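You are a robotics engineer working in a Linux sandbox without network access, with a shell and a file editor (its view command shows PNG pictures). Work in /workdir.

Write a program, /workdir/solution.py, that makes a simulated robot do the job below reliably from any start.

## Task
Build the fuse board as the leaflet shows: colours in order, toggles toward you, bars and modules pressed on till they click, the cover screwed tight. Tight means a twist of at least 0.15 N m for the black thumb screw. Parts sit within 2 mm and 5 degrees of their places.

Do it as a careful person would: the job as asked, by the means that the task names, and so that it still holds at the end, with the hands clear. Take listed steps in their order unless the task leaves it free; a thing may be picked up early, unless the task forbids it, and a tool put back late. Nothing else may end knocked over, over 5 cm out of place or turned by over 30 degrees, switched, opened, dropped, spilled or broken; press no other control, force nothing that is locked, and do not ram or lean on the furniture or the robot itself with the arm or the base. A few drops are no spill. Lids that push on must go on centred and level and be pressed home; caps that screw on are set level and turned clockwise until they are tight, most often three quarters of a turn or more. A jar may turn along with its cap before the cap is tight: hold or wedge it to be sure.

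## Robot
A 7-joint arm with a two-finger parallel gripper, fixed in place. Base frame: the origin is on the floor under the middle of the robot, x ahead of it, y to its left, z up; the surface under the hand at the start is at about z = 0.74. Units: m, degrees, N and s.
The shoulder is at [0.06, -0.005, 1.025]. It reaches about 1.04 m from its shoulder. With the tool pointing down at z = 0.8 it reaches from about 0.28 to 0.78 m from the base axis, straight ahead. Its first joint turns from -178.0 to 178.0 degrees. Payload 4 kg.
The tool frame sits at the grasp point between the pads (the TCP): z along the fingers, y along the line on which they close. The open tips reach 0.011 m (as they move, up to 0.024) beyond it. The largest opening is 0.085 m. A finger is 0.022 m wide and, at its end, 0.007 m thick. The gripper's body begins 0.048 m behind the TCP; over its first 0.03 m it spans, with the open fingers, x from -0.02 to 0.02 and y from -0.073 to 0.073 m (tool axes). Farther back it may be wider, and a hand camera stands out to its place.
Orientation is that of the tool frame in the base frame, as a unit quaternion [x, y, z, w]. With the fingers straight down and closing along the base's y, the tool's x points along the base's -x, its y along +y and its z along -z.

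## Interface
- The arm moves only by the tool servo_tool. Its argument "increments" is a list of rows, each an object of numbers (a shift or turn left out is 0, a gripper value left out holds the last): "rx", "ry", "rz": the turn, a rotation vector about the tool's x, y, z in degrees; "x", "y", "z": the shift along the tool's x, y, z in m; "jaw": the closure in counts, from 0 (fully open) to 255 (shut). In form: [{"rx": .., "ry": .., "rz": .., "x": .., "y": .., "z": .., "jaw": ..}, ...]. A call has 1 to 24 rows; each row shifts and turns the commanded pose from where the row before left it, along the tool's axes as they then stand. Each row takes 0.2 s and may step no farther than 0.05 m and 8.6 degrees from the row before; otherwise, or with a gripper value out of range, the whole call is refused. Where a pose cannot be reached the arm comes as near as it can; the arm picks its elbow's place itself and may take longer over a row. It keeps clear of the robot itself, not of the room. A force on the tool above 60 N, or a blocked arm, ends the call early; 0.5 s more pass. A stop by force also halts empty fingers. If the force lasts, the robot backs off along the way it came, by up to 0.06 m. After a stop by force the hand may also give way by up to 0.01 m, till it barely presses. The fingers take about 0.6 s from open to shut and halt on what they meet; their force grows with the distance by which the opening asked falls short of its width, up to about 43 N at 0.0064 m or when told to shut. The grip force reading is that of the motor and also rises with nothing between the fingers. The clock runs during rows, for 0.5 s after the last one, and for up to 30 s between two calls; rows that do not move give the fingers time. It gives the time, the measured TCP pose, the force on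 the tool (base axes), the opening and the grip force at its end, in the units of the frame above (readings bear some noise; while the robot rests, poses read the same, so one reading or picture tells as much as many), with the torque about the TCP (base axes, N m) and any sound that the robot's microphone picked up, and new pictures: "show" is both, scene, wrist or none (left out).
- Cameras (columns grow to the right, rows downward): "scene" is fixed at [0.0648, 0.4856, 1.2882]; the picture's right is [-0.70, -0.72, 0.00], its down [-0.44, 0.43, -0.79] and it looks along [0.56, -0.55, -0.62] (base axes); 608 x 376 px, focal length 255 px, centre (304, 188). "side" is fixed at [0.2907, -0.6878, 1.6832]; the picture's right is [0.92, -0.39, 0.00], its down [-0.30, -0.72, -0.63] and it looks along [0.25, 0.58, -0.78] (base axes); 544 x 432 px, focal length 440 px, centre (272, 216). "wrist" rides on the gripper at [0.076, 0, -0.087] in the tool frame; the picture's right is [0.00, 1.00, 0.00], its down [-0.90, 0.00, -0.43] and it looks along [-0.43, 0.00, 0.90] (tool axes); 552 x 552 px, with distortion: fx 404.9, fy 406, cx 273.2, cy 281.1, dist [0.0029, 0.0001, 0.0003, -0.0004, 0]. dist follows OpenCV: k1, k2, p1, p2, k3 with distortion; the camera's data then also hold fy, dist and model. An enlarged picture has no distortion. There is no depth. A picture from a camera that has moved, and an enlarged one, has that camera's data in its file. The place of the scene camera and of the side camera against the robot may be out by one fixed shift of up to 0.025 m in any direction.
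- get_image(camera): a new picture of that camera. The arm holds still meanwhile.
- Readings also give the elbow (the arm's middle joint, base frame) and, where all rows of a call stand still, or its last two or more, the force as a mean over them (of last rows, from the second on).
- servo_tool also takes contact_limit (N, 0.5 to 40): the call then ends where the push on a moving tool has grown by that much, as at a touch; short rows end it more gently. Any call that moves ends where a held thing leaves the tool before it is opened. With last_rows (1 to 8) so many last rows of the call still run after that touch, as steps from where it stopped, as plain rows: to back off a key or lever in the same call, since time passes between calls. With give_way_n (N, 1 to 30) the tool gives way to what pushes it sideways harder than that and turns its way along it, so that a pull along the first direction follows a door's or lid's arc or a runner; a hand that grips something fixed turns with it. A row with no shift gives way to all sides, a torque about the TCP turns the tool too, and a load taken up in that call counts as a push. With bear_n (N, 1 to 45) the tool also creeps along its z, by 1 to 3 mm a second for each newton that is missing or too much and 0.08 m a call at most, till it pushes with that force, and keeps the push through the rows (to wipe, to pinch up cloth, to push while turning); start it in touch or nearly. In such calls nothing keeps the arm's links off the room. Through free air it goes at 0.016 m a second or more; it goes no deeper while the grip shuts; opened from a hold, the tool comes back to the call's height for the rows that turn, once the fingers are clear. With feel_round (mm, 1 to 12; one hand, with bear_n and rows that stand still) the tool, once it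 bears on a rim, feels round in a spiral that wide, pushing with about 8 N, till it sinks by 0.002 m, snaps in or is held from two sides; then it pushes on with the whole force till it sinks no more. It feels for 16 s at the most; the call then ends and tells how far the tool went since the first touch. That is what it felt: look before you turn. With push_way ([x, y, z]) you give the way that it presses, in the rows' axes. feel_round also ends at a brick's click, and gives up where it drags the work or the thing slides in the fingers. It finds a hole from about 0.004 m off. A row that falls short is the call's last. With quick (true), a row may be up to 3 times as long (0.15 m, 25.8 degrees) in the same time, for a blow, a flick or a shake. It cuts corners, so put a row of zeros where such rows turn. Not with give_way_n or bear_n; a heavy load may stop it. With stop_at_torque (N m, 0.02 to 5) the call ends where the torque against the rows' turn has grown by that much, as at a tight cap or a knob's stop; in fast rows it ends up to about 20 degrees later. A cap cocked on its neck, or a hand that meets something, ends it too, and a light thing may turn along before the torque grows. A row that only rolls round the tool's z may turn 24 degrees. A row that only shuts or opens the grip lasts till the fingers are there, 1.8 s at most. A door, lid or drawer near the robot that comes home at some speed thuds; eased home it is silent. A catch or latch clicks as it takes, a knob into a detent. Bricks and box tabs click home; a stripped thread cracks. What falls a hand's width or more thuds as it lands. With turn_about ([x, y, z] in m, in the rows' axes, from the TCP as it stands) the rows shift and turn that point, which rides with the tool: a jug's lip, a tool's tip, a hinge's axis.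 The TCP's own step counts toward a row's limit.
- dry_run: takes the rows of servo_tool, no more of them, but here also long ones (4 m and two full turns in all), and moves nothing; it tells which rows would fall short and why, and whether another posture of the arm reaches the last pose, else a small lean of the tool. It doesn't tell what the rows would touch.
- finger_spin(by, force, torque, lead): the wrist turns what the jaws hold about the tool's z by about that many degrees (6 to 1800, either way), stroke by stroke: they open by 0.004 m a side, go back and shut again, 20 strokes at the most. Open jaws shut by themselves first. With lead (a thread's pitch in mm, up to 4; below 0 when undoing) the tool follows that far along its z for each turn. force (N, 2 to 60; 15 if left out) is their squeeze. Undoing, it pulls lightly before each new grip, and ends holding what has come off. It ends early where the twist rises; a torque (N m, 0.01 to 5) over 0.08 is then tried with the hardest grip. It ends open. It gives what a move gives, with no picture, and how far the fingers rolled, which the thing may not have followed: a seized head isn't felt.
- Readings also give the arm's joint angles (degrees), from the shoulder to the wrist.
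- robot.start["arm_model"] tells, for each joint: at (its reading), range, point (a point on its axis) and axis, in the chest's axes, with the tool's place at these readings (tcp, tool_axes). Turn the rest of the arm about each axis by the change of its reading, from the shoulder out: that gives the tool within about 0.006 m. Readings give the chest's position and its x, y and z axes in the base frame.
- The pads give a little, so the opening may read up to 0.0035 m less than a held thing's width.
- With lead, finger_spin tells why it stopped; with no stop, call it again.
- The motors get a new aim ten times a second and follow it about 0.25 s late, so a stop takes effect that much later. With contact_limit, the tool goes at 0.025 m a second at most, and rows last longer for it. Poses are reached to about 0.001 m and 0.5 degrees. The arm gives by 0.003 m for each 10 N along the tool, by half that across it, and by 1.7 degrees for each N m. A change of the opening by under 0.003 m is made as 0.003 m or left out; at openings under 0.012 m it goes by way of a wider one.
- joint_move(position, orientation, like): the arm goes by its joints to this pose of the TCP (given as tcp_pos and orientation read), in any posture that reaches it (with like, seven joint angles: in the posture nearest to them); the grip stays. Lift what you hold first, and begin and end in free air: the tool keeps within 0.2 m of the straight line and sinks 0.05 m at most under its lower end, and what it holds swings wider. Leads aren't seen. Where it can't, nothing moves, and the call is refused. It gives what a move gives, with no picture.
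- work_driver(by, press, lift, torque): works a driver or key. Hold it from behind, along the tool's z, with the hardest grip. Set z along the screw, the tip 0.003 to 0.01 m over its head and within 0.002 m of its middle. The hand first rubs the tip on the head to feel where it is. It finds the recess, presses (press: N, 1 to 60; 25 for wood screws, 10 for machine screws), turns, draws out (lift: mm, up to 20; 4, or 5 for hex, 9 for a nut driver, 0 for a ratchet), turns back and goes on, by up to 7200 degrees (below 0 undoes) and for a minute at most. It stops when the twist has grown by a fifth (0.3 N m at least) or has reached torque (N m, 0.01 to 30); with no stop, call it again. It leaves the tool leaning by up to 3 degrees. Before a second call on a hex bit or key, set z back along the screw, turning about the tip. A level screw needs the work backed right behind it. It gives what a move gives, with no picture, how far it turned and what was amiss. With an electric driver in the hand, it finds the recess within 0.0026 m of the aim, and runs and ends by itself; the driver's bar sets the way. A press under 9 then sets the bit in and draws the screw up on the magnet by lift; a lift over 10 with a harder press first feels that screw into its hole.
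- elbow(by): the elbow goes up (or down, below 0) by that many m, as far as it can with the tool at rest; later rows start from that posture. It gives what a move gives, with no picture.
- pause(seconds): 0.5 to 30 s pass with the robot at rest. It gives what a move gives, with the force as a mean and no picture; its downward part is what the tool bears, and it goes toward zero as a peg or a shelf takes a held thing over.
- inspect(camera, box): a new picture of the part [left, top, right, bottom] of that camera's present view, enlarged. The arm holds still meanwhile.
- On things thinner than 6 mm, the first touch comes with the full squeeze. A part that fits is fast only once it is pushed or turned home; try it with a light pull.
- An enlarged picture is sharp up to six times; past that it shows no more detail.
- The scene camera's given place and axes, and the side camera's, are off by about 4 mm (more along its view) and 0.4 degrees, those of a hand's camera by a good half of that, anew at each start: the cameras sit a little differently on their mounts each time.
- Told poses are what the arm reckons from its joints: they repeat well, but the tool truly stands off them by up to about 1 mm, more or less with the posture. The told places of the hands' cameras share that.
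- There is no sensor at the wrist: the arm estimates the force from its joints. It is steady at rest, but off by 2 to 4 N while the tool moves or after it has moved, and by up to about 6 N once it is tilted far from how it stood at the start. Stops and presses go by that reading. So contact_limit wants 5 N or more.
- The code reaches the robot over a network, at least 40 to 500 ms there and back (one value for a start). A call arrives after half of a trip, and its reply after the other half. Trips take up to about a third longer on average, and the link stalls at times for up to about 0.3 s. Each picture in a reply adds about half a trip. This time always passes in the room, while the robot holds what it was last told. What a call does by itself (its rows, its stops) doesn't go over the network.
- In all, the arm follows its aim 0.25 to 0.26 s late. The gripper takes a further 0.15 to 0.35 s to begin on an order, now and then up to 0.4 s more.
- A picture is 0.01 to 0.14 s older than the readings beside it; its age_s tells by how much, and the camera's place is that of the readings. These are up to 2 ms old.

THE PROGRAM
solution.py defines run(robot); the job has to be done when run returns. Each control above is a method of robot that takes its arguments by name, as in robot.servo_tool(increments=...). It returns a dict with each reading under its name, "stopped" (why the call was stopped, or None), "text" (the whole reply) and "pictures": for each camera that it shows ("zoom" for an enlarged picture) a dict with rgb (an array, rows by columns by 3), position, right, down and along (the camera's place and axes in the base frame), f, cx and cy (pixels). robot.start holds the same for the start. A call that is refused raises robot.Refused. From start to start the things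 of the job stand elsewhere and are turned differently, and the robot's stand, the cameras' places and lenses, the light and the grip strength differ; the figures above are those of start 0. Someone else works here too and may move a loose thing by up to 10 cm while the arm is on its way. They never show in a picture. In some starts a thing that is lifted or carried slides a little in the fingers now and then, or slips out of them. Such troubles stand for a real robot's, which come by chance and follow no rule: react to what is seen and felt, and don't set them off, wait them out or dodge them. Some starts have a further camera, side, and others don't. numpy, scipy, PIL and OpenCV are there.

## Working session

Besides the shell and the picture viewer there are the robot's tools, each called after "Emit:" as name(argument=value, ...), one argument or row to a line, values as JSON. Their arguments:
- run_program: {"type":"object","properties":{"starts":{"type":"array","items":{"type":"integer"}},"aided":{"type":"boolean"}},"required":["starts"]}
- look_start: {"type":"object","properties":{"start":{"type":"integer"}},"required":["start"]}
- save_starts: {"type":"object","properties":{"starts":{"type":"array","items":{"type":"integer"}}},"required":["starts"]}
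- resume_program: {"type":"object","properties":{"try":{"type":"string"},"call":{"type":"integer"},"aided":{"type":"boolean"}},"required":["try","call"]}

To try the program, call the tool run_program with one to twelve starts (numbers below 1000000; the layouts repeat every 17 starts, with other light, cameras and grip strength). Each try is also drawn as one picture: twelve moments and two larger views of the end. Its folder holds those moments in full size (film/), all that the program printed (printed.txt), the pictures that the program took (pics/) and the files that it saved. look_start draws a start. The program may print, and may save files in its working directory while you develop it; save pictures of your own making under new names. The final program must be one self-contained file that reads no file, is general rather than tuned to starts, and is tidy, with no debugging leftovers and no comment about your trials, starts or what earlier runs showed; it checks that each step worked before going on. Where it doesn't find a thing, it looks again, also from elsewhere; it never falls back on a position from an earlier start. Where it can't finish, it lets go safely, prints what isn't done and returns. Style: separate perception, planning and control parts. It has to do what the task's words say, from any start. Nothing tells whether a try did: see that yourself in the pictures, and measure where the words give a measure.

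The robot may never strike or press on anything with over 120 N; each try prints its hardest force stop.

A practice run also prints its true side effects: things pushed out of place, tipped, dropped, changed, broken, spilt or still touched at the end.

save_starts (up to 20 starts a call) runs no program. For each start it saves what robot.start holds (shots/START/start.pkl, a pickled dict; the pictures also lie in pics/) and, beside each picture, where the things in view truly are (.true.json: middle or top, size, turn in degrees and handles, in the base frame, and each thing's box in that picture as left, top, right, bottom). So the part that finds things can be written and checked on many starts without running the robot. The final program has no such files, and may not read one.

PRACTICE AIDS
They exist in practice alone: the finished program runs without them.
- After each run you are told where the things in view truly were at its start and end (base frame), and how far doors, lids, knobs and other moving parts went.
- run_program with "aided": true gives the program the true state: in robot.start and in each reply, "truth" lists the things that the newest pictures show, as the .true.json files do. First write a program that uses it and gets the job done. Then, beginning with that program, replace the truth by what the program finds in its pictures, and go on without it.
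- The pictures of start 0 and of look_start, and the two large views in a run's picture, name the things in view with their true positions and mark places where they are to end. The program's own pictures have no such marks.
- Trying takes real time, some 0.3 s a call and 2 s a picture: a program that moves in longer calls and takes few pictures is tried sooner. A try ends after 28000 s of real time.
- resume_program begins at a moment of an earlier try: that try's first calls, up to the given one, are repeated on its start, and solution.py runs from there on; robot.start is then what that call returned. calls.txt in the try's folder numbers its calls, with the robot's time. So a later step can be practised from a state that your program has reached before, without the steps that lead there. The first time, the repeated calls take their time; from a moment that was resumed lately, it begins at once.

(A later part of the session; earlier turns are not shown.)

```bash
cd /workdir && f=runs/024_start91/log.txt; b=$(grep -n "!! #1376" $f | cut -d: -f1); grep -n "== 2[34]" $f; sed -n "$((b-10)),$((b+34))p" $f | cut -c1-200; sed -n "$((b+34)),\$p" $f | grep -E "refine|holds|glance|!!|review" | cut -c1-200 | head -40
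```

```text
1293:== 23 tighten the thumb screw call 1169 t 2117.6 cpu 140 pics 286
1678:== 24 tighten the thumb screw call 1546 t 2772.2 cpu 175 pics 332
   #1365 2417s fi0 by=70.0 forc=20 torq=0.33 lead=0.8 [474.7  51.6 866.1] e5.1/0.3  F [-0.5 -1.6  1.5] w0.0 q[-36  56 -79 106  59  72  45] STOP:the jaws are shut, and hold nothing {'fingers rolled': 0
   #1366 2418s se1  [471.7  50.3 864.3] e3.7/0.5  F [-6.7 -2.7 -0.5] w32.6 q[-36  56 -79 106  59  72  45]  
   #1367 2420s se4  [474.2  51.4 901.1] e0.6/0.1  F [ 0.6  0.5 -2.1] w32.0 q[-37  53 -82 103  55  76  48]  
   #1368 2422s se7  [481.2  55.1 917.1] e0.2/0.3  F [ 0.6  0.2 -0.2] w85.3 q[-23  49 -72  96  54  86  35]  
   #1370 2426s se20  [471.3  24.8 912.6] e1.5/0.3  F [0.5 0.8 1.4] w85.3 q[-45  48 -64  94  23  69 -18]  
 refine thumb screw [1369, 1371] [476.8  52.4 832.5 -89.9   0.    0. ] -> [494.9  53.7 830.2  21.4  -0.7   0.1] sight1.9 agr0.85 new0.52 sup0.54 mk1.00
   #1372 2432s se23  [482.3  32.4 910.9] e1.2/0.3  F [-0.3  1.   2.2] w85.3 q[-48  28 -44 117 -17  32 -95]  
   #1374 2438s se24  [505.2  73.7 908.2] e1.3/0.3  F [ 0.2 -1.3 -0.2] w85.3 q[ -5  49 -42  74  33  92 -47]  
   #1375 2439s se5  [507.8  81.2 908.3] e1.3/0.1  F [ 0.4 -1.5 -0.6] w85.3 q[  0  55 -42  66  37 103 -31]  
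 refine thumb screw [1369, 1371, 1373, 1376] [494.9  53.7 830.2  21.4  -0.7   0.1] -> [495.3  53.  829.8  38.   -0.1  -0.2] sight3.6 agr0.90 new0.55 sup0.66 mk1.00
!! #1376 Could not tighten the thumb screw yet: it does not stand in its hole.
   #1377 2442s se6  [550.3 105.1 957.4] e1.7/0.1  F [-0.3 -2.5 -2.5] w85.3 q[ -2  48 -46  65  38  96 -32]  
   #1379 2447s se24  [422.2  34.4 956.4] e1.0/0.2  F [1.3 1.6 0.3] w85.3 q[ -20    4  -28  125    8   34 -130]  
   #1380 2448s se2  [416.4  32.5 956.8] e1.4/0.3  F [ 1.3 -0.2  1.5] w85.3 q[ -20    2  -28  127    6   32 -133]  
   #1382 2452s se14  [548.   -4.6 956.5] e1.8/0.2  F [-0.4 -0.5  0.9] w85.3 q[-22  44 -32  67  10  88 -88]  
 review [1378, 1381, 1383] [('thumb screw', array([495.7,  53.3, 830.7, -91.9,   1.1,  -0.6]))]
   #1384 2455s se6  [513.   55.7 913. ] e1.7/0.2  F [ 0.5 -1.4  2.3] w85.3 q[-19  42 -34  81   9  76 -95]  
   #1386 2460s se21  [472.6  84.9 905.3] e1.9/0.1  F [-0.8 -1.3  1.4] w85.3 q[  1  39 -44  98  48  78 -52]  
   #1388 2466s se24  [483.2  42.9 913.3] e1.8/0.2  F [-0.7 -0.7  1.1] w85.3 q[-42  43 -82 117  66  61  63]  
 refine thumb screw [1385, 1387, 1389] [495.7  53.3 830.7 -91.9   1.1  -0.6] -> [495.3  53.3 829.4 -89.    0.    0.6] sight2.8 agr0.88 new0.53 sup0.65 mk1.00
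 holds False [-0.7 18.5 -0.4  0.5  0.   3.4]
 glance 1389 False sight2.79 agr0.88 sup0.66 sight0.40 agr0.35 sup0.17
 pick thumb screw [ -2.5   0.   29.3  -0.    0.  180. ] w25 c1.1 lean1
   #1390 2475s se24  [490.2  51.  900. ] e1.8/0.4  F [-0.5 -0.1 -0.7] w41.5 q[-25  31 -47 106  32  51 -60]  
   #1391 2478s se11  [493.4  54.7 893.9] e1.7/0.2  F [-0.2  0.   0.5] w41.5 q[ -14   30  -30  101   19   53 -114]  
 last_look 1392 [0.4 0.1 0.1] sight1.00 agr0.76 sup0.63
   #1393 2479s se2 cont=12 [493.5  54.6 884.2] e2.1/0.0  F [ 0.9 -1.2  3.3] w41.5   
   #1394 2480s se4 cont=8.0 [494.5  56.2 871.4] e1.8/0.1  F [ 0.  -1.2  1.3] w41.5   
   #1395 2482s se4 cont=8.0 [495.1  55.3 859. ] e2.0/0.1  F [-0.3 -1.   3.5] w41.5   
   #1396 2483s se1  [495.5  55.3 859.2] e1.7/0.2  F [ 0.1 -1.   2.7] w24.8 q[ -12   34  -28  104   21   47 -115]  
   #1397 2484s se7 cont=20 [493.1  54.5 862.3] e27.2/0.7  F [  2.6   3.8 -14.2] w24.8  TOUCH 
   #1398 2487s se1  [493.2  55.6 859.6] e2.9/0.1  F [ 1.  -0.2  2.7] w41.5 q[ -12   33  -28  104   20   48 -114]  
   #1399 2488s se4  [493.6  52.4 902.8] e5.8/0.4  F [-0.2 -1.7  0.5] w41.5 q[ -13   29  -29  100   17   54 -112]  
!! #1399 Could not tighten the thumb screw yet: it is caught on something.
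   #1400 2490s se6  [488.6  50.  917.5] e0.6/0.3  F [ 1.9 -1.6  0.1] w85.3 q[-31  29 -38 103   4  50 -91]  
   #1402 2495s se22  [471.8  84.9 907.3] e0.4/0.1  F [-0.2 -2.   0.8] w85.3 q[  2  38 -43  98  47  78 -52]  
   #1404 2498s se10  [517.   48.1 913.1] e0.6/0.2  F [-1.4 -1.7 -0.2] w85.3 q[-16  58 -48  61  25 102 -21]  
 refine thumb screw [1401, 1403, 1405] [493.2  52.8 832.6 -89.2   0.4   0.1] -> [492.9  53.5 830.1 -82.4   0.3   0.2] sight2.8 agr0.82 new0.44 sup0.68 mk1.00
 holds False [-0.8 15.8  0.1  0.2  0.2 -4.2]
 glance 1405 False sight2.81 agr0.81 sup0.68 sight0.31 agr0.30 sup0.19
 pick thumb screw [ -2.5   0.   29.3 180.    0.  180. ] w25 c1.1 lean0
   #1406 2506s se20  [492.4  54.9 894.6] e0.8/0.1  F [ 1.6 -1.4  1.4] w41.5 q[-35  52 -76 100  52  73  43]  
 last_look 1407 [-0.9  0.3 -0. ] sight1.00 agr0.76 sup0.56
   #1408 2508s se2 cont=12 [491.2  55.8 885.6] e0.5/0.3  F [ 2.3 -0.8  1.5] w41.5   
   #1409 2509s se4 cont=8.0 [491.7  55.9 872.2] e0.4/0.4  F [-0.1 -0.9  2.8] w41.5   
!! #1414 Could not tighten the thumb screw yet: it is caught on something.
 refine thumb screw [1416, 1418, 1420] [491.   51.7 838.1 -82.3   0.2  -0.1] -> [490.4  56.1 830.7 -99.8  12.7  -1.7] sight2.7 agr0.87 new0.52 sup0.42 mk1.00
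 refine thumb screw [1416, 1418, 1420, 1422, 1424] [490.4  56.1 830.7 -99.8  12.7  -1.7] -> [490.8  53.9 830.4 -97.7  -0.    0.1] sight4.4 agr0.91 new0.56 sup0.70 mk1.00
 holds False [-0.9 14.2  0.2  0.  -0.1 -6.6]
 glance 1424 False sight4.43 agr0.92 sup0.69 sight0.66 agr0.44 sup0.19
!! #1434 Could not tighten the thumb screw yet: it is caught on something.
 refine thumb screw [1436, 1438, 1440] [488.   53.2 830.3 -97.5  -0.   -0.2] -> [488.   53.2 830.4 -80.   -0.3   0.2] sight2.7 agr0.88 new0.52 sup0.66 mk1.00
 holds False [-0.7 10.8  0.5  0.3 -0.3 -0.8]
 glance 1440 False sight2.83 agr0.89 sup0.68 sight0.31 agr0.24 sup0.21
!! #1449 Could not tighten the thumb screw yet: it is caught on something.
 refine thumb screw [1451, 1453, 1455] [485.6  52.1 835.1 -79.7   0.1  -0.4] -> [485.4  53.7 830.2 -66.6  -0.    0.4] sight2.8 agr0.87 new0.53 sup0.67 mk1.00
 holds False [-1.1  8.8  0.2  0.3  0.3 -1.5]
 glance 1455 False sight2.70 agr0.86 sup0.67 sight0.41 agr0.40 sup0.29
!! #1464 Could not tighten the thumb screw yet: it is caught on something.
 refine thumb screw [1466, 1468, 1471] [482.3  53.  832.3 -66.9   0.1   0. ] -> [482.6  53.4 829.9 -57.5  -0.4   0.1] sight2.7 agr0.83 new0.50 sup0.67 mk1.00
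 holds False [-0.7  5.7 -0.   0.3 -0.2  5.7]
 glance 1471 False sight2.74 agr0.83 sup0.67 sight0.48 agr0.48 sup0.33
!! #1480 Could not tighten the thumb screw yet: it is caught on something.
 refine thumb screw [1482, 1484, 1487] [480.6  52.7 830.  -57.5  -0.2  -0.2] -> [480.6  53.3 830.3 -52.5  -0.2   0.4] sight2.8 agr0.89 new0.54 sup0.66 mk1.00
 holds False [-0.5  4.2  0.   0.3  0.  -6. ]
 glance 1487 False sight2.80 agr0.90 sup0.66 sight0.46 agr0.43 sup0.32
!! #1496 Could not tighten the thumb screw yet: it is caught on something.
 refine thumb screw [1498, 1500, 1503] [477.6  52.4 832.8 -52.2   0.3   0.1] -> [477.4  53.2 830.4 -47.9  -0.2   0.2] sight2.8 agr0.88 new0.52 sup0.66 mk1.00
 holds True [-0.4  1.5  0.1  0.3 -0.1 -3.5]
 glance 1503 True sight2.80 agr0.88 sup0.66 sight0.48 agr0.48 sup0.35
 refine thumb screw [1505, 1507] [478.3  52.8 830.1 -48.3  -0.3   0.2] -> [477.3  53.5 830.5 -41.7  -0.4   0.4] sight1.9 agr0.85 new0.52 sup0.64 mk1.00
 refine thumb screw [1544, 1546] [476.8  52.4 830.  -89.9   0.    0. ] -> [476.9  53.5 829.8 -87.1   0.    0.2] sight1.9 agr0.85 new0.52 sup0.63 mk1.00
 refine thumb screw [1548, 1550] [ 477.1 -193.8  835.3   90.9    1.5   -0.1] -> [ 478.5 -193.   835.1   91.5    0.3   -0.2] sight1.9 agr0.86 new0.48 sup0.64 mk1.00
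 refine thumb screw [1617, 1619] [ 477.4 -193.6  830.   -89.9    0.     0. ] -> [ 476.4 -192.7  829.7  -84.1   -0.     0.2] sight1.9 agr0.85 new0.46 sup0.68 mk1.00
!! #1619 The fuse board is built.
```

```bash
cd /workdir && for s in 86 91; do f=runs/024_start$s/log.txt; a=$(grep -n "== 23" $f | cut -d: -f1); echo "-- $s"; sed -n "$a,\$p" $f | grep -E "stop=0.4|fi0" | head -46 | sed -e 's/ by=70.0 forc=20 torq=0.33 lead=0.8//; s/q\[[^]]*\]//' | cut -c4-130; done
```

```text
-- 86
#838 1772s se11 stop=0.4 [496.7   2.4 866.9] e1.0/0.4  F [3.8 0.9 4.2] w25.0   
#843 1784s se11 stop=0.4 [496.2   3.8 868.5] e1.1/0.2  F [ 0.3 -0.6  1.1] w21.8   
#848 1797s se11 stop=0.4 [496.4   3.1 868.1] e0.7/0.2  F [ 0.2 -0.1  0.9] w22.2   
#853 1811s se11 stop=0.4 [495.8   3.  866.9] e1.5/0.2  F [ 0.9 -0.1  2.4] w21.8   
#858 1823s se11 stop=0.4 [496.    3.1 866.8] e1.1/0.1  F [0.5 0.2 0.4] w22.6   
#863 1836s se11 stop=0.4 [495.3   2.8 866.7] e1.3/0.5  F [2.2 0.9 3.2] w22.2   
#868 1849s se11 stop=0.4 [496.4   3.9 866.6] e0.6/0.4  F [-0.4  0.3  3.3] w22.6   
#873 1859s se4 stop=0.4 [503.1   4.9 865.9] e7.6/2.3  F [0.1 0.2 0.9] w24.2  TORQUE 
#877 1866s fi0 [498.1  -2.4 866.5] e7.1/1.2  F [ 1.  -0.4  2. ] w0.0  STOP:the jaws are shut, and hold nothing {'fingers rolled
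#881 1872s se4 stop=0.4 [503.4   5.7 864.9] e7.8/3.3  F [ 0.6 -1.7  1.2] w24.2  TORQUE 
#885 1880s fi0 [498.3  -1.9 866.4] e6.8/1.2  F [1.4 0.1 0.7] w0.0  STOP:the jaws are shut, and hold nothing {'fingers rolled': 
#889 1886s se4 stop=0.4 [503.5   5.3 864.9] e7.8/4.3  F [-1.5 -3.2  1.5] w23.8  TORQUE 
#893 1893s fi0 [498.2  -1.4 866.4] e6.5/1.3  F [0.9 0.7 2. ] w0.0  STOP:the jaws are shut, and hold nothing {'fingers rolled': 
#897 1900s se4 stop=0.4 [503.2   4.6 865.6] e7.7/3.6  F [-0.2 -1.6  1. ] w22.6  TORQUE 
#901 1907s fi0 [498.1  -1.1 866.4] e6.4/0.9  F [-0.4  0.1  0.8] w0.0  STOP:the jaws are shut, and hold nothing {'fingers rolled
#905 1913s se4 stop=0.4 [503.5   4.9 865.1] e7.9/4.8  F [-0.4 -1.6  2.9] w23.0  TORQUE 
#909 1921s fi0 [498.2  -1.  866.2] e6.5/0.9  F [1.1 0.6 1. ] w0.0  STOP:the jaws are shut, and hold nothing {'fingers rolled': 
#913 1927s se4 stop=0.4 [503.3   6.3 865. ] e8.2/4.1  F [ 0.  -1.7  0.4] w24.2  TORQUE 
#917 1934s fi0 [498.3  -1.4 866.4] e6.9/1.4  F [0.8 0.3 1.6] w0.0  STOP:the jaws are shut, and hold nothing {'fingers rolled': 
#921 1941s se4 stop=0.4 [503.7   3.9 864.9] e8.0/3.5  F [ 0.1 -2.1  1.7] w23.0  TORQUE 
#925 1948s fi0 [497.   -1.1 866.4] e6.4/1.1  F [0.3 0.1 1. ] w0.0  STOP:the jaws are shut, and hold nothing {'fingers rolled': 
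#929 1955s se4 stop=0.4 [503.4   5.5 864.8] e8.0/3.5  F [-0.3 -1.   0.8] w23.8  TORQUE 
#933 1962s fi0 [498.8  -2.4 866.2] e7.6/1.2  F [0.9 0.2 0.4] w0.0  STOP:the jaws are shut, and hold nothing {'fingers rolled': 
#937 1969s se4 stop=0.4 [503.4   5.8 865.1] e8.2/3.5  F [-1.3 -2.5  1. ] w24.2  TORQUE 
#941 1976s fi0 [498.6  -0.5 866.3] e6.3/1.0  F [ 1.3 -0.6  0.9] w0.0  STOP:the jaws are shut, and hold nothing {'fingers rolled
#945 1982s se4 stop=0.4 [503.3   4.9 865.1] e7.9/4.4  F [ 0.  -1.5  0.9] w23.0  TORQUE 
#949 1990s fi0 [497.9  -1.1 866.4] e6.6/1.0  F [0.7 0.4 0.2] w0.0  STOP:the jaws are shut, and hold nothing {'fingers rolled': 
#953 1996s se4 stop=0.4 [503.2   5.4 864.9] e7.8/3.9  F [-0.8 -2.6  2. ] w23.8  TORQUE 
#957 2003s fi0 [498.   -0.7 866.5] e6.4/1.4  F [ 0.  -0.2  0.3] w0.0  STOP:the jaws are shut, and hold nothing {'fingers rolled
#961 2010s se4 stop=0.4 [503.4   5.4 865.3] e8.1/3.4  F [-0.4 -2.7  0. ] w23.8  TORQUE 
#965 2017s fi0 [498.6  -1.7 866.3] e7.1/1.3  F [-0.2 -0.4 -0.2] w0.0  STOP:the jaws are shut, and hold nothing {'fingers rolled
#969 2024s se4 stop=0.4 [503.2   6.1 864.8] e8.0/3.9  F [-0.4 -2.1  2. ] w24.2  TORQUE 
#973 2031s fi0 [498.   -0.9 866.3] e6.4/0.9  F [ 0.9 -0.6  1.2] w0.0  STOP:the jaws are shut, and hold nothing {'fingers rolled
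#977 2038s se4 stop=0.4 [503.2   6.8 864.7] e8.2/4.1  F [-0.3 -0.5  1.1] w24.6  TORQUE 
#981 2045s fi0 [498.1  -2.  866.4] e7.2/1.3  F [0.7 0.2 2.1] w0.0  STOP:the jaws are shut, and hold nothing {'fingers rolled': 
#985 2051s se4 stop=0.4 [502.8   7.  865.4] e8.3/3.4  F [-1.2 -0.8  0.4] w24.2  TORQUE 
#989 2059s fi0 [498.8  -1.2 866.2] e6.7/0.9  F [-0.6 -0.1  1.7] w0.0  STOP:the jaws are shut, and hold nothing {'fingers rolled
#993 2065s se4 stop=0.4 [503.4   4.8 865.4] e8.0/3.4  F [-0.3 -2.6  1.9] w22.6  TORQUE 
#997 2072s fi0 [497.   -0.7 866.3] e6.1/1.2  F [0.4 1.  1.7] w0.0  STOP:the jaws are shut, and hold nothing {'fingers rolled': 
#1001 2079s se4 stop=0.4 [503.1   6.8 865.1] e8.2/3.4  F [-0.3 -1.3  1.5] w25.0  TORQUE 
#1005 2086s fi0 [497.2  -0.7 866.3] e6.1/1.1  F [0.5 1.1 0.5] w0.0  STOP:the jaws are shut, and hold nothing {'fingers rolled':
#1008 2091s fi0 [496.1   1.7 866.4] e5.0/0.2  F [ 0.9 -0.1  2.4] w0.0  STOP:the jaws are shut, and hold nothing {'fingers rolle
#1011 2095s fi0 [496.5   1.8 866.4] e4.9/0.2  F [ 0.6 -0.4  0.9] w0.0  STOP:the jaws are shut, and hold nothing {'fingers rolle
#1014 2100s fi0 [496.6   2.5 866.4] e4.8/0.2  F [-0.2 -1.1  0.4] w0.0  STOP:the jaws are shut, and hold nothing {'fingers rolle
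#1017 2105s fi0 [496.2   2.4 866.2] e4.6/0.3  F [1.  0.4 1.9] w0.0  STOP:the jaws are shut, and hold nothing {'fingers rolled':
#1020 2110s fi0 [495.4   2.6 866.3] e4.8/0.1  F [1.8 0.2 0.5] w0.0  STOP:the jaws are shut, and hold nothing {'fingers rolled':
-- 91
#1177 2137s se11 stop=0.4 [477.3  52.4 867.4] e1.0/0.5  F [2.6 1.9 1.4] w24.5   
#1182 2148s se11 stop=0.4 [477.5  53.2 870. ] e1.2/0.6  F [3.2 4.6 0.1] w24.8   
#1187 2160s se11 stop=0.4 [477.6  53.8 869.2] e1.6/0.5  F [3.2 1.8 0.6] w24.8   
#1192 2170s se11 stop=0.4 [477.4  53.8 869.5] e1.9/0.5  F [ 2.8  2.  -0.5] w24.8   
#1197 2181s se11 stop=0.4 [477.3  53.4 869.2] e1.8/0.5  F [ 0.2  1.4 -0.3] w24.8   
#1202 2192s se11 stop=0.4 [476.9  53.5 867.9] e1.3/0.6  F [0.6 1.7 0.7] w24.8   
#1207 2203s se11 stop=0.4 [476.9  53.2 867.7] e1.3/0.5  F [0.6 2.7 0.9] w24.5   
#1212 2213s se11 stop=0.4 [477.7  52.9 868.1] e2.1/0.6  F [0.  1.3 6. ] w24.8   
#1217 2222s se4 stop=0.4 [483.9  54.2 871. ] e11.5/1.7  F [ 7.   2.  12.8] w24.5   
#1222 2230s se4 stop=0.4 [483.2  53.2 870.1] e10.4/1.3  F [ 6.9  2.1 12.1] w24.1   
#1227 2236s se4 stop=0.4 [483.6  53.  870.1] e10.8/1.6  F [ 9.1  1.2 12.7] w24.5   
#1232 2243s se4 stop=0.4 [483.5  54.  870.4] e11.2/1.6  F [ 7.9  2.1 13. ] w24.5   
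#1237 2250s se4 stop=0.4 [484.1  53.1 870.7] e11.8/1.9  F [ 7.6  1.3 14.2] w24.1   
#1242 2257s se4 stop=0.4 [483.8  53.  870.6] e11.5/1.6  F [ 7.   1.5 15.4] w24.1   
#1247 2264s se4 stop=0.4 [484.   53.6 870.5] e11.6/2.0  F [ 8.5  3.7 15.1] w24.8   
#1252 2271s se4 stop=0.4 [483.3  52.8 870. ] e10.7/1.5  F [ 9.3 -0.6 13. ] w25.2   
#1257 2278s se4 stop=0.4 [483.7  53.3 870.1] e11.1/1.5  F [ 7.3 -0.4 15.8] w24.5   
#1262 2285s se4 stop=0.4 [482.   52.  868.1] e8.4/1.1  F [ 7.4 -0.1 11.4] w25.5   
#1267 2291s se4 stop=0.4 [475.8  52.5 861.5] e1.0/0.5  F [-1.7  1.5  3.1] w25.2   
#1272 2298s se4 stop=0.4 [475.8  52.7 861.6] e1.1/0.1  F [-0.4  1.4  3. ] w24.8   
#1277 2304s se4 stop=0.4 [475.9  52.6 861.5] e0.9/0.3  F [-0.6  1.7  2.4] w25.2   
#1282 2310s se4 stop=0.4 [475.9  53.1 862. ] e1.3/0.4  F [-1.6  2.6  2.8] w24.8   
#1287 2317s se4 stop=0.4 [475.8  52.5 861.6] e1.0/0.3  F [0.1 0.5 2.9] w24.8   
#1292 2323s se4 stop=0.4 [475.4  52.3 861.3] e1.4/0.2  F [-1.2  2.5  3.5] w24.8   
#1297 2329s se4 stop=0.4 [475.7  52.7 861.5] e1.1/0.3  F [-0.5  1.2  0.2] w24.8   
#1302 2335s se4 stop=0.4 [475.3  52.6 861.7] e1.5/0.3  F [-3.8  2.8  2.8] w24.8   
#1307 2341s se4 stop=0.4 [475.5  52.8 861.8] e1.4/0.5  F [-1.5  2.4  2.5] w25.2   
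#1311 2347s fi0 [476.   51.  866.3] e5.0/0.2  F [-0.4 -0.7 -1.6] w0.0  STOP:the jaws are shut, and hold nothing {'fingers rolle
#1314 2351s fi0 [475.9  51.  866.2] e5.0/0.3  F [-0.7 -0.8 -1.5] w0.0  STOP:the jaws are shut, and hold nothing {'fingers rolle
#1317 2355s fi0 [475.3  51.3 866.2] e5.0/0.5  F [-0.5 -0.6 -0.9] w0.0  STOP:the jaws are shut, and hold nothing {'fingers rolle
#1320 2359s fi0 [475.1  51.  866.1] e5.1/0.3  F [ 0.6 -0.7 -0.4] w0.0  STOP:the jaws are shut, and hold nothing {'fingers rolle
#1323 2363s fi0 [474.2  50.7 866.1] e5.5/0.3  F [ 1.2 -0.7 -0.2] w0.0  STOP:the jaws are shut, and hold nothing {'fingers rolle
#1326 2367s fi0 [475.   51.4 866.5] e5.4/0.3  F [ 0.6 -0.1  0. ] w0.0  STOP:the jaws are shut, and hold nothing {'fingers rolle
#1329 2370s fi0 [474.8  51.1 866.4] e5.5/0.5  F [0.  0.2 1.7] w0.0  STOP:the jaws are shut, and hold nothing {'fingers rolled':
#1332 2374s fi0 [474.1  50.8 866.5] e5.9/0.1  F [ 2.1 -0.7  1.4] w0.0  STOP:the jaws are shut, and hold nothing {'fingers rolle
#1335 2378s fi0 [474.6  51.1 866.5] e5.6/0.1  F [ 2.3 -0.2  0.5] w0.0  STOP:the jaws are shut, and hold nothing {'fingers rolle
#1338 2382s fi0 [473.7  50.7 866.1] e5.8/0.1  F [ 3.3 -1.2 -0.7] w0.0  STOP:the jaws are shut, and hold nothing {'fingers rolle
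#1341 2386s fi0 [474.3  51.3 866.1] e5.3/0.1  F [ 3.1 -1.4 -0.3] w0.0  STOP:the jaws are shut, and hold nothing {'fingers rolle
#1344 2390s fi0 [474.7  51.4 866.1] e5.2/0.2  F [ 2.5 -0.9 -1.1] w0.0  STOP:the jaws are shut, and hold nothing {'fingers rolle
#1347 2394s fi0 [474.6  51.5 866.1] e5.1/0.1  F [ 2.4 -0.9 -1.1] w0.0  STOP:the jaws are shut, and hold nothing {'fingers rolle
#1350 2398s fi0 [474.7  51.5 866.1] e5.1/0.2  F [ 2.4 -0.9 -1.2] w0.0  STOP:the jaws are shut, and hold nothing {'fingers rolle
#1353 2401s fi0 [473.8  50.9 866.1] e5.7/0.4  F [1.4 0.8 0.1] w0.0  STOP:the jaws are shut, and hold nothing {'fingers rolled':
#1356 2405s fi0 [474.7  51.4 866.1] e5.2/0.2  F [-0.5  1.3  0.9] w0.0  STOP:the jaws are shut, and hold nothing {'fingers rolle
#1359 2409s fi0 [474.7  51.3 866.1] e5.2/0.2  F [0.2 0.3 1. ] w0.0  STOP:the jaws are shut, and hold nothing {'fingers rolled':
#1362 2413s fi0 [474.7  51.2 866.1] e5.2/0.4  F [ 0.2 -0.3  0.8] w0.0  STOP:the jaws are shut, and hold nothing {'fingers rolle
#1365 2417s fi0 [474.7  51.6 866.1] e5.1/0.3  F [-0.5 -1.6  1.5] w0.0  STOP:the jaws are shut, and hold nothing {'fingers rolle
```

```bash
cd /workdir && grep -E "^   #(83[6-9]|84[0-4]) " runs/024_start86/log.txt | cut -c4-150; echo; grep -E "^   #(117[5-9]|118[0-1]|1209|121[0-9]|1220) " runs/024_start91/log.txt | cut -c4-150; ls runs/024_start86; grep -n -i -E "someone|moved|disturb" runs/024_start86/*.txt | grep -v log.txt | head
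```

```text
#836 1765s se5  [495.    3.1 865.3] e1.8/0.3  F [-0.6  0.2  0.5] w32.8 q[ -7  30 -10 104   7  47 116]  
#837 1767s se1  [496.5   4.3 867.2] e1.3/0.1  F [1.1 2.5 4.5] w25.0 q[ -7  30 -10 103   7  47 115]  
#838 1772s se11 stop=0.4 [496.7   2.4 866.9] e1.0/0.4  F [3.8 0.9 4.2] w25.0   
#839 1774s se1  [496.7   2.3 866.9] e1.1/0.4  F [0.4 0.5 1.3] w32.8 q[ 46  58  86 105 -60  79 -66]  
#840 1778s se11  [498.1   0.5 868.5] e3.8/0.8  F [-1.2 -2.7  4.4] w33.5 q[-40  51 -71 102  54  67  74]  
#841 1779s se1  [497.1   0.9 869. ] e2.4/0.5  F [-2.1 -3.7  0. ] w33.1 q[-40  51 -71 102  54  68  75]  
#842 1780s se1  [496.5   2.5 870. ] e1.0/0.1  F [-0.3 -1.6  4.9] w21.8 q[-40  51 -71 102  53  68  75]  
#843 1784s se11 stop=0.4 [496.2   3.8 868.5] e1.1/0.2  F [ 0.3 -0.6  1.1] w21.8   
#844 1786s se1  [495.8   3.4 868.2] e1.4/0.2  F [ 0.9 -0.4  1.2] w32.0 q[ 46  53  81 105 -55  74 -70]  

#1175 2132s se5  [476.1  51.6 866.5] e1.0/0.2  F [-1.8  0.   2.4] w32.6 q[ -2  28 -12 107   8  46 115]  
#1176 2133s se1  [477.2  52.7 867.4] e1.0/0.1  F [-0.7 -0.6  2.3] w24.5 q[ -2  28 -12 106   8  46 115]  
#1177 2137s se11 stop=0.4 [477.3  52.4 867.4] e1.0/0.5  F [2.6 1.9 1.4] w24.5   
#1178 2138s se1  [476.1  52.  866.1] e0.9/0.1  F [-0.1 -1.8  0.4] w32.6 q[ 54  52  81 109 -55  72 -68]  
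#1179 2142s se11  [476.4  52.3 866.6] e0.4/0.2  F [0.9 0.6 2.6] w32.6 q[-35  52 -74 106  55  68  73]  
#1180 2143s se1  [476.2  52.1 868.7] e0.9/0.1  F [-1.3  0.3 -0.2] w32.6 q[-35  52 -74 105  54  68  73]  
#1181 2144s se1  [476.7  52.5 869.1] e0.3/0.1  F [ 2.   1.2 -0.2] w24.8 q[-35  52 -74 105  54  68  73]  
#1209 2208s se11  [476.3  52.4 867.2] e0.7/0.6  F [-0.8 -1.2 -0.2] w32.6 q[-36  54 -76 106  57  70  71]  
#1210 2208s se1  [476.5  52.3 866.4] e0.4/0.5  F [-0.4 -0.9  2.1] w32.6 q[-36  54 -76 106  57  70  71]  
#1211 2210s se1  [476.6  52.7 867.1] e1.0/0.3  F [-0.5  1.7  1.6] w24.8 q[-36  54 -76 106  57  70  71]  
#1212 2213s se11 stop=0.4 [477.7  52.9 868.1] e2.1/0.6  F [0.  1.3 6. ] w24.8   
#1213 2216s se1  [477.7  52.9 868.1] e2.1/0.5  F [-1.3 -1.6  2.4] w32.6 q[ 54  50  79 109 -54  70 -69]  
#1214 2219s se10  [479.1  51.2 871.1] e5.6/0.9  F [-0.5 -2.8  4.6] w32.6 q[-37  58 -83 105  61  76  43]  
#1215 2220s se2  [480.7  51.8 870.2] e8.9/1.5  F [ 0.4 -2.3 13.8] w33.7 q[-37  58 -83 106  62  75  43]  
#1216 2221s se1  [482.2  52.4 871.7] e10.9/1.8  F [ 2.4 -2.4 15.4] w23.1 q[-37  58 -83 106  62  75  43]  
#1217 2222s se4 stop=0.4 [483.9  54.2 871. ] e11.5/1.7  F [ 7.   2.  12.8] w24.5   
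#1218 2225s se1  [484.4  54.6 872.5] e13.0/2.4  F [-0.2 -1.3  0.3] w32.6 q[-14  31 -31 106  22  47   3]  
#1219 2226s se4  [480.7  47.1 870.5] e10.6/1.8  F [  4.7 -11.   16.8] w34.0 q[-37  58 -82 106  62  75  43]  
#1220 2227s se1  [481.   47.5 870.4] e10.6/1.6  F [  5.2 -10.6  16.9] w34.0 q[-37  58 -82 106  62  75  43]  
calls.txt
film
film.png
log.txt
p
pics
printed.txt
solution.py
state0.pkl
state153.pkl
state183.pkl
state212.pkl
state239.pkl
state266.pkl
state298.pkl
state329.pkl
state35.pkl
state359.pkl
state389.pkl
state418.pkl
state448.pkl
state479.pkl
state510.pkl
state541.pkl
state619.pkl
state64.pkl
state723.pkl
state753.pkl
state781.pkl
state830.pkl
state95.pkl
```

```bash
cd /workdir && f=runs/024_start93/log.txt; a=$(grep -n "fit the comb call" $f | cut -d: -f1); b=$(grep -n "!! #730" $f | cut -d: -f1); sed -n "$a,${b}p" $f | sed -e 's/ e[0-9.]*\/[0-9.]* / /' | cut -c1-175
```

```text
== 19 fit the comb call 665 t 1327.2 cpu 86 pics 164
   #666 1334s se23  [526.1 328.3 880. ]  F [ 2.  -2.8 -3.7] w84.8 q[ 21  44 -12  76  -7  60 -82]  
   #668 1339s se22  [482.3 383.6 870.6]  F [ 2.  -2.6 -1.2] w84.8 q[ 49  52 -14  67  36  78 -33]  
 refine comb [667, 669] [518.7 347.2 761.5  89.6   1.   -0.5] -> [518.2 347.3 757.6  90.   -0.3   0.4] sight2.0 agr0.84 new0.82 sup0.70 mk1.00
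 pick comb [  0.    5.2  33.1 -90.    0.  180. ] w30 c1.1 lean0
   #670 1344s se12  [513.6 346.8 826.3]  F [ 1.6 -0.2 -1.7] w46.1 q[ 27  49 -19  76  16  58 -48]  
 last_look 671 [-0.5  0.3 -0.1] sight1.00 agr0.75 sup0.60
   #672 1347s se2 cont=12 [513.6 347.6 817. ]  F [ 0.9 -1.7  0.7] w46.1   
   #673 1349s se4 cont=8.0 [512.2 347.1 803.6]  F [ 1.4 -1.5  1.5] w46.1   
   #674 1350s se4 cont=8.0 [512.6 347.4 790.1]  F [ 2.2 -0.7  1.2] w46.1   
   #675 1352s se1  [512.8 347.3 790.5]  F [ 1.9 -1.1 -0.5] w30.1 q[ 28  52 -18  77  17  53 -50]  
   #676 1354s se7 cont=20 [513.3 347.1 820.7]  F [ 1.3 -0.9 -4. ] w30.1   
 hold 677 [-2.2  0.   3.2  0.1 -0.6 -0.2] sup0.62 agr0.70
!! #677 Could not fit the comb yet: it slid in the fingers.
   #678 1361s se24  [452.8 -29.1 894.5]  F [ 2.  -1.7 -0.7] w30.1 q[-21  24 -22 109  11  48  -7]  
   #679 1362s se4  [452.  -29.  861.2]  F [ 0.9 -2.8 -1.2] w30.1 q[-19  27 -20 112  13  43  -9]  
 hold 680 [-0.5 -0.   0.4 -0.1  0.5 -0. ] sup0.57 agr0.66
 adjust [-0.1  0.2  0.1  0.2] gain0.64 err0.5
 line_up lean0 sight0.32 agr0.41 sup0.56 case [509.8 -19.5 -90.1] doubt0.4
   #681 1365s se1 cont=8.0 [452.3 -29.1 858.3] rel[ 0.7  0.1 16. ] F [ 1.7 -2.3 -0.7] w30.1   
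   #682 1366s se1 cont=8.0 [452.3 -29.2 856.2] rel[ 0.8  0.1 13.9] F [ 1.4 -2.7 -0.7] w30.1   
   #683 1367s se1 cont=8.0 [451.8 -28.1 854.1] rel[-0.3 -0.4 11.8] F [ 2.2 -2.  -0.6] w30.1   
   #684 1368s se1 cont=8.0 [452.6 -28.7 852. ] rel[0.3 0.4 9.7] F [ 1.7 -2.2 -0.8] w30.1   
   #685 1370s se5 cont=7 [452.1 -28.4 846.6] rel[-0.  -0.1  4.3] F [ 2.7 -1.3 -0.5] w30.1  TOUCH 
   #686 1371s se1  [452.2 -28.5 846.6] rel[ 0.1 -0.   4.3] F [ 1.8 -1.4  3.6] w30.1 q[-18  29 -19 113  14  40 -10]  
   #687 1372s se1  [452.3 -28.5 846.6] rel[0.1 0.1 4.3] F [ 0.7 -1.4  8.1] w30.1 q[-18  29 -19 113  14  40 -10]  
   #688 1373s se1  [452.3 -28.5 846.6] rel[0.1 0.1 4.3] F [-0.5 -1.4 12.7] w30.1 q[-18  29 -19 113  14  40 -10]  
   #689 1374s se1  [452.4 -28.5 846.5] rel[0.1 0.2 4.2] F [-1.7 -1.3 17.2] w30.1 q[-18  29 -19 113  14  40 -10]  
   #690 1374s se1  [452.9 -28.3 846.2] rel[-0.1  0.7  3.9] F [-2.5 -1.7 21. ] w30.1 q[-18  29 -19 113  14  40 -10]  
   #691 1376s se1  [454.  -28.4 846.1] rel[-0.   1.8  3.8] F [-2.4 -1.9 24. ] w30.1 q[-18  29 -19 113  14  40 -10]  
   #692 1376s se1  [454.1 -28.4 846.1] rel[-0.   1.9  3.8] F [-3.7 -1.8 27.2] w30.1 q[-18  29 -19 113  14  40 -10]  
   #693 1378s se5 bear=2 [453.6 -28.4 846.2] rel[-0.   1.4  3.9] F [ 3.9 -1.3  2. ] w30.1   
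   #694 1380s se1  [452.3 -27.9 844.1] rel[-0.5  0.1  1.8] F [ 4.3 -1.   0.2] w46.1 q[-18  29 -19 113  14  40 -10]  
   #695 1381s se4  [453.  -28.  879.2] rel[-0.4  0.8 36.9] F [ 2.3 -0.8 -2.7] w46.1 q[-19  26 -20 110  12  46  -8]  
 glance 696 False sight0.82 agr0.66 sup0.57 sight0.32 agr0.41 sup0.56
   #697 1385s se14  [424.1 -59.1 918.5] rel[ 30.7 -28.1  76.2] F [ 2.1 -2.1 -4.5] w84.8 q[-44  18 -20 118 -24  44 -10]  
   #699 1391s se22  [421.3   2.9 917.7] rel[-31.3 -31.   75.4] F [ 2.7 -3.1 -2.2] w84.8 q[ -2  16 -26 124  45  47 -11]  
 refine comb [698, 700] [454.7 -28.4 805.7  89.9  -0.   -0. ] -> None
   #701 1396s se17  [423.2 -35.3 922.3] rel[  6.9 -29.   80. ] F [ 1.9 -0.9 -0.3] w84.8 q[-53  12 -52 128  20  26 111]  
   #703 1399s se11  [ 409.9 -107.   883.9] rel[ 78.7 -42.2  41.6] F [ 4.2  0.  -1.2] w84.8 q[-99  65 -75 120  18  37 154]  
 refine comb [698, 700, 702, 704] [454.7 -28.4 805.7  89.9  -0.   -0. ] -> None
!! #704 Could not fit the comb yet: it is not where it was.
   #705 1402s se8  [ 409.8 -107.1  904.7] rel[ 78.8 -42.3  62.4] F [ 1.1 -1.4 -2.7] w84.8 q[-100   63  -77  119   17   39  153]  
   #706 1406s se14  [421.8  32.5 961.7] rel[-60.9 -30.5 119.4] F [ 1.5 -0.9 -0.7] w84.8 q[-24  18 -52 112  33  61  78]  
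   #708 1412s se24  [428.  -77.2 957.1] rel[ 48.8 -24.1 114.8] F [ 2.8 -1.1 -0.9] w84.8 q[-47  15 -28 111 -10  52  13]  
   #709 1414s se8  [ 423.3 -110.5  954.8] rel[ 82.1 -28.8 112.5] F [ 0.7  0.4 -1.1] w84.8 q[-51  17 -19 111 -21  55  -8]  
   #711 1418s se15  [525.2 -27.9 961.6] rel[ -0.6  73.  119.3] F [ 0.7 -0.9 -0.3] w84.8 q[-15  38 -23  72  14  87 -11]  
 review [707, 710, 712] [('comb', array([ 438.6,  -29.9,  782.1,   91.1,   -0.2, -171.1]))]
   #713 1425s se21  [406.6 -60.8 884.3] rel[ 32.5 -45.6  42. ] F [2.1 0.3 0.7] w84.8 q[-46  20 -20 124 -26  37  -5]  
   #715 1430s se22  [403.9   1.1 882.5] rel[-29.4 -48.4  40.2] F [ 1.2 -3.4  0.5] w84.8 q[  8  18 -16 130  50  39 -19]  
 refine comb [714, 716] [ 438.6  -29.9  782.1   91.1   -0.2 -171.1] -> [ 438.9  -29.8  782.4   91.1   -0.3 -178.3] sight2.0 agr0.78 new0.72 sup0.65 mk1.00
 glance 716 False sight1.72 agr0.69 sup0.46 sight2.00 agr0.78 sup0.65
 blocker None
   #717 1434s se4  [403.9   1.  882.6] rel[-29.3 -48.4  40.3] F [ 1.4 -3.1  0.5] w84.8 q[  8  18 -16 130  50  39 -19]  
   #718 1435s se1  [406.2   2.8 881.7] rel[-31.1 -46.1  39.4] F [ 3.  -1.9  0.4] w84.8 q[  9  18 -16 129  50  40 -19]  
   #720 1440s se22  [409.6 -59.8 884.3] rel[ 31.5 -42.6  42. ] F [ 1.7  1.5 -2.4] w84.8 q[-45  21 -20 123 -25  37  -6]  
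 refine comb [719, 721] [ 438.9  -29.8  782.4   91.1   -0.3 -178.3] -> [ 438.8  -29.8  782.3   91.1   -0.4 -178.1] sight2.0 agr0.78 new0.73 sup0.65 mk1.00
!! #721 Could not fit the comb yet: the hand cannot get at the comb.
   #722 1444s se8  [409.6 -59.9 886.3] rel[ 31.6 -42.6  44. ] F [ 1.3  1.4 -2.5] w84.8 q[-45  20 -20 123 -25  38  -6]  
   #723 1445s se4  [409.1 -59.3 883.8] rel[ 31.  -43.1  41.5] F [ 1.  -0.2 -2.2] w84.8 q[-45  21 -20 123 -25  37  -6]  
   #725 1451s se22  [406.1   2.6 882.5] rel[-30.9 -46.2  40.2] F [ 1.  -2.1  0.9] w84.8 q[  9  18 -16 130  50  40 -19]  
 refine comb [724, 726] [ 438.8  -29.8  782.3   91.1   -0.4 -178.1] -> [ 438.9  -29.8  782.3   91.1   -0.3 -177.9] sight2.0 agr0.78 new0.72 sup0.65 mk1.00
 glance 726 False sight2.00 agr0.78 sup0.65 sight2.00 agr0.78 sup0.65
 blocker None
   #727 1454s se4  [406.    2.4 882.5] rel[-30.7 -46.3  40.2] F [ 1.2 -2.1  0.8] w84.8 q[  9  18 -16 130  50  40 -19]  
   #729 1460s se22  [409.4 -60.2 883.8] rel[ 31.9 -42.8  41.5] F [ 1.9 -0.6 -1. ] w84.8 q[-45  21 -20 124 -25  37  -5]  
 refine comb [728, 730] [ 438.9  -29.8  782.3   91.1   -0.3 -177.9] -> [ 438.9  -29.7  782.3   91.1   -0.5 -177.7] sight2.0 agr0.78 new0.72 sup0.66 mk1.00
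!! #730 Could not fit the comb yet: the hand cannot get at the comb.
```

```bash
cd /workdir; ls; wc -l src/*; cat mk.sh
```

```text
__pycache__
dev
mk.sh
pics
runs
shots
solution.py
src
start0
v
   304 src/a_geometry.py
   270 src/b_parts.py
   124 src/c_arm.py
   466 src/d_vision.py
   336 src/e_scene.py
   454 src/f_plan.py
   187 src/g_control.py
   597 src/h_job.py
  2738 total
#!/bin/bash
# dev build: mk.sh [extra files]; final build: mk.sh final
cd /workdir
if [ "$1" = final ]; then cat src/*.py > solution.py; else cat src/*.py dev/hooks.py "$@" > solution.py; fi
python -m pyflakes solution.py 2>/dev/null | grep -v -e redefinition -e "imported but unused" | head; python -m py_compile solution.py
```

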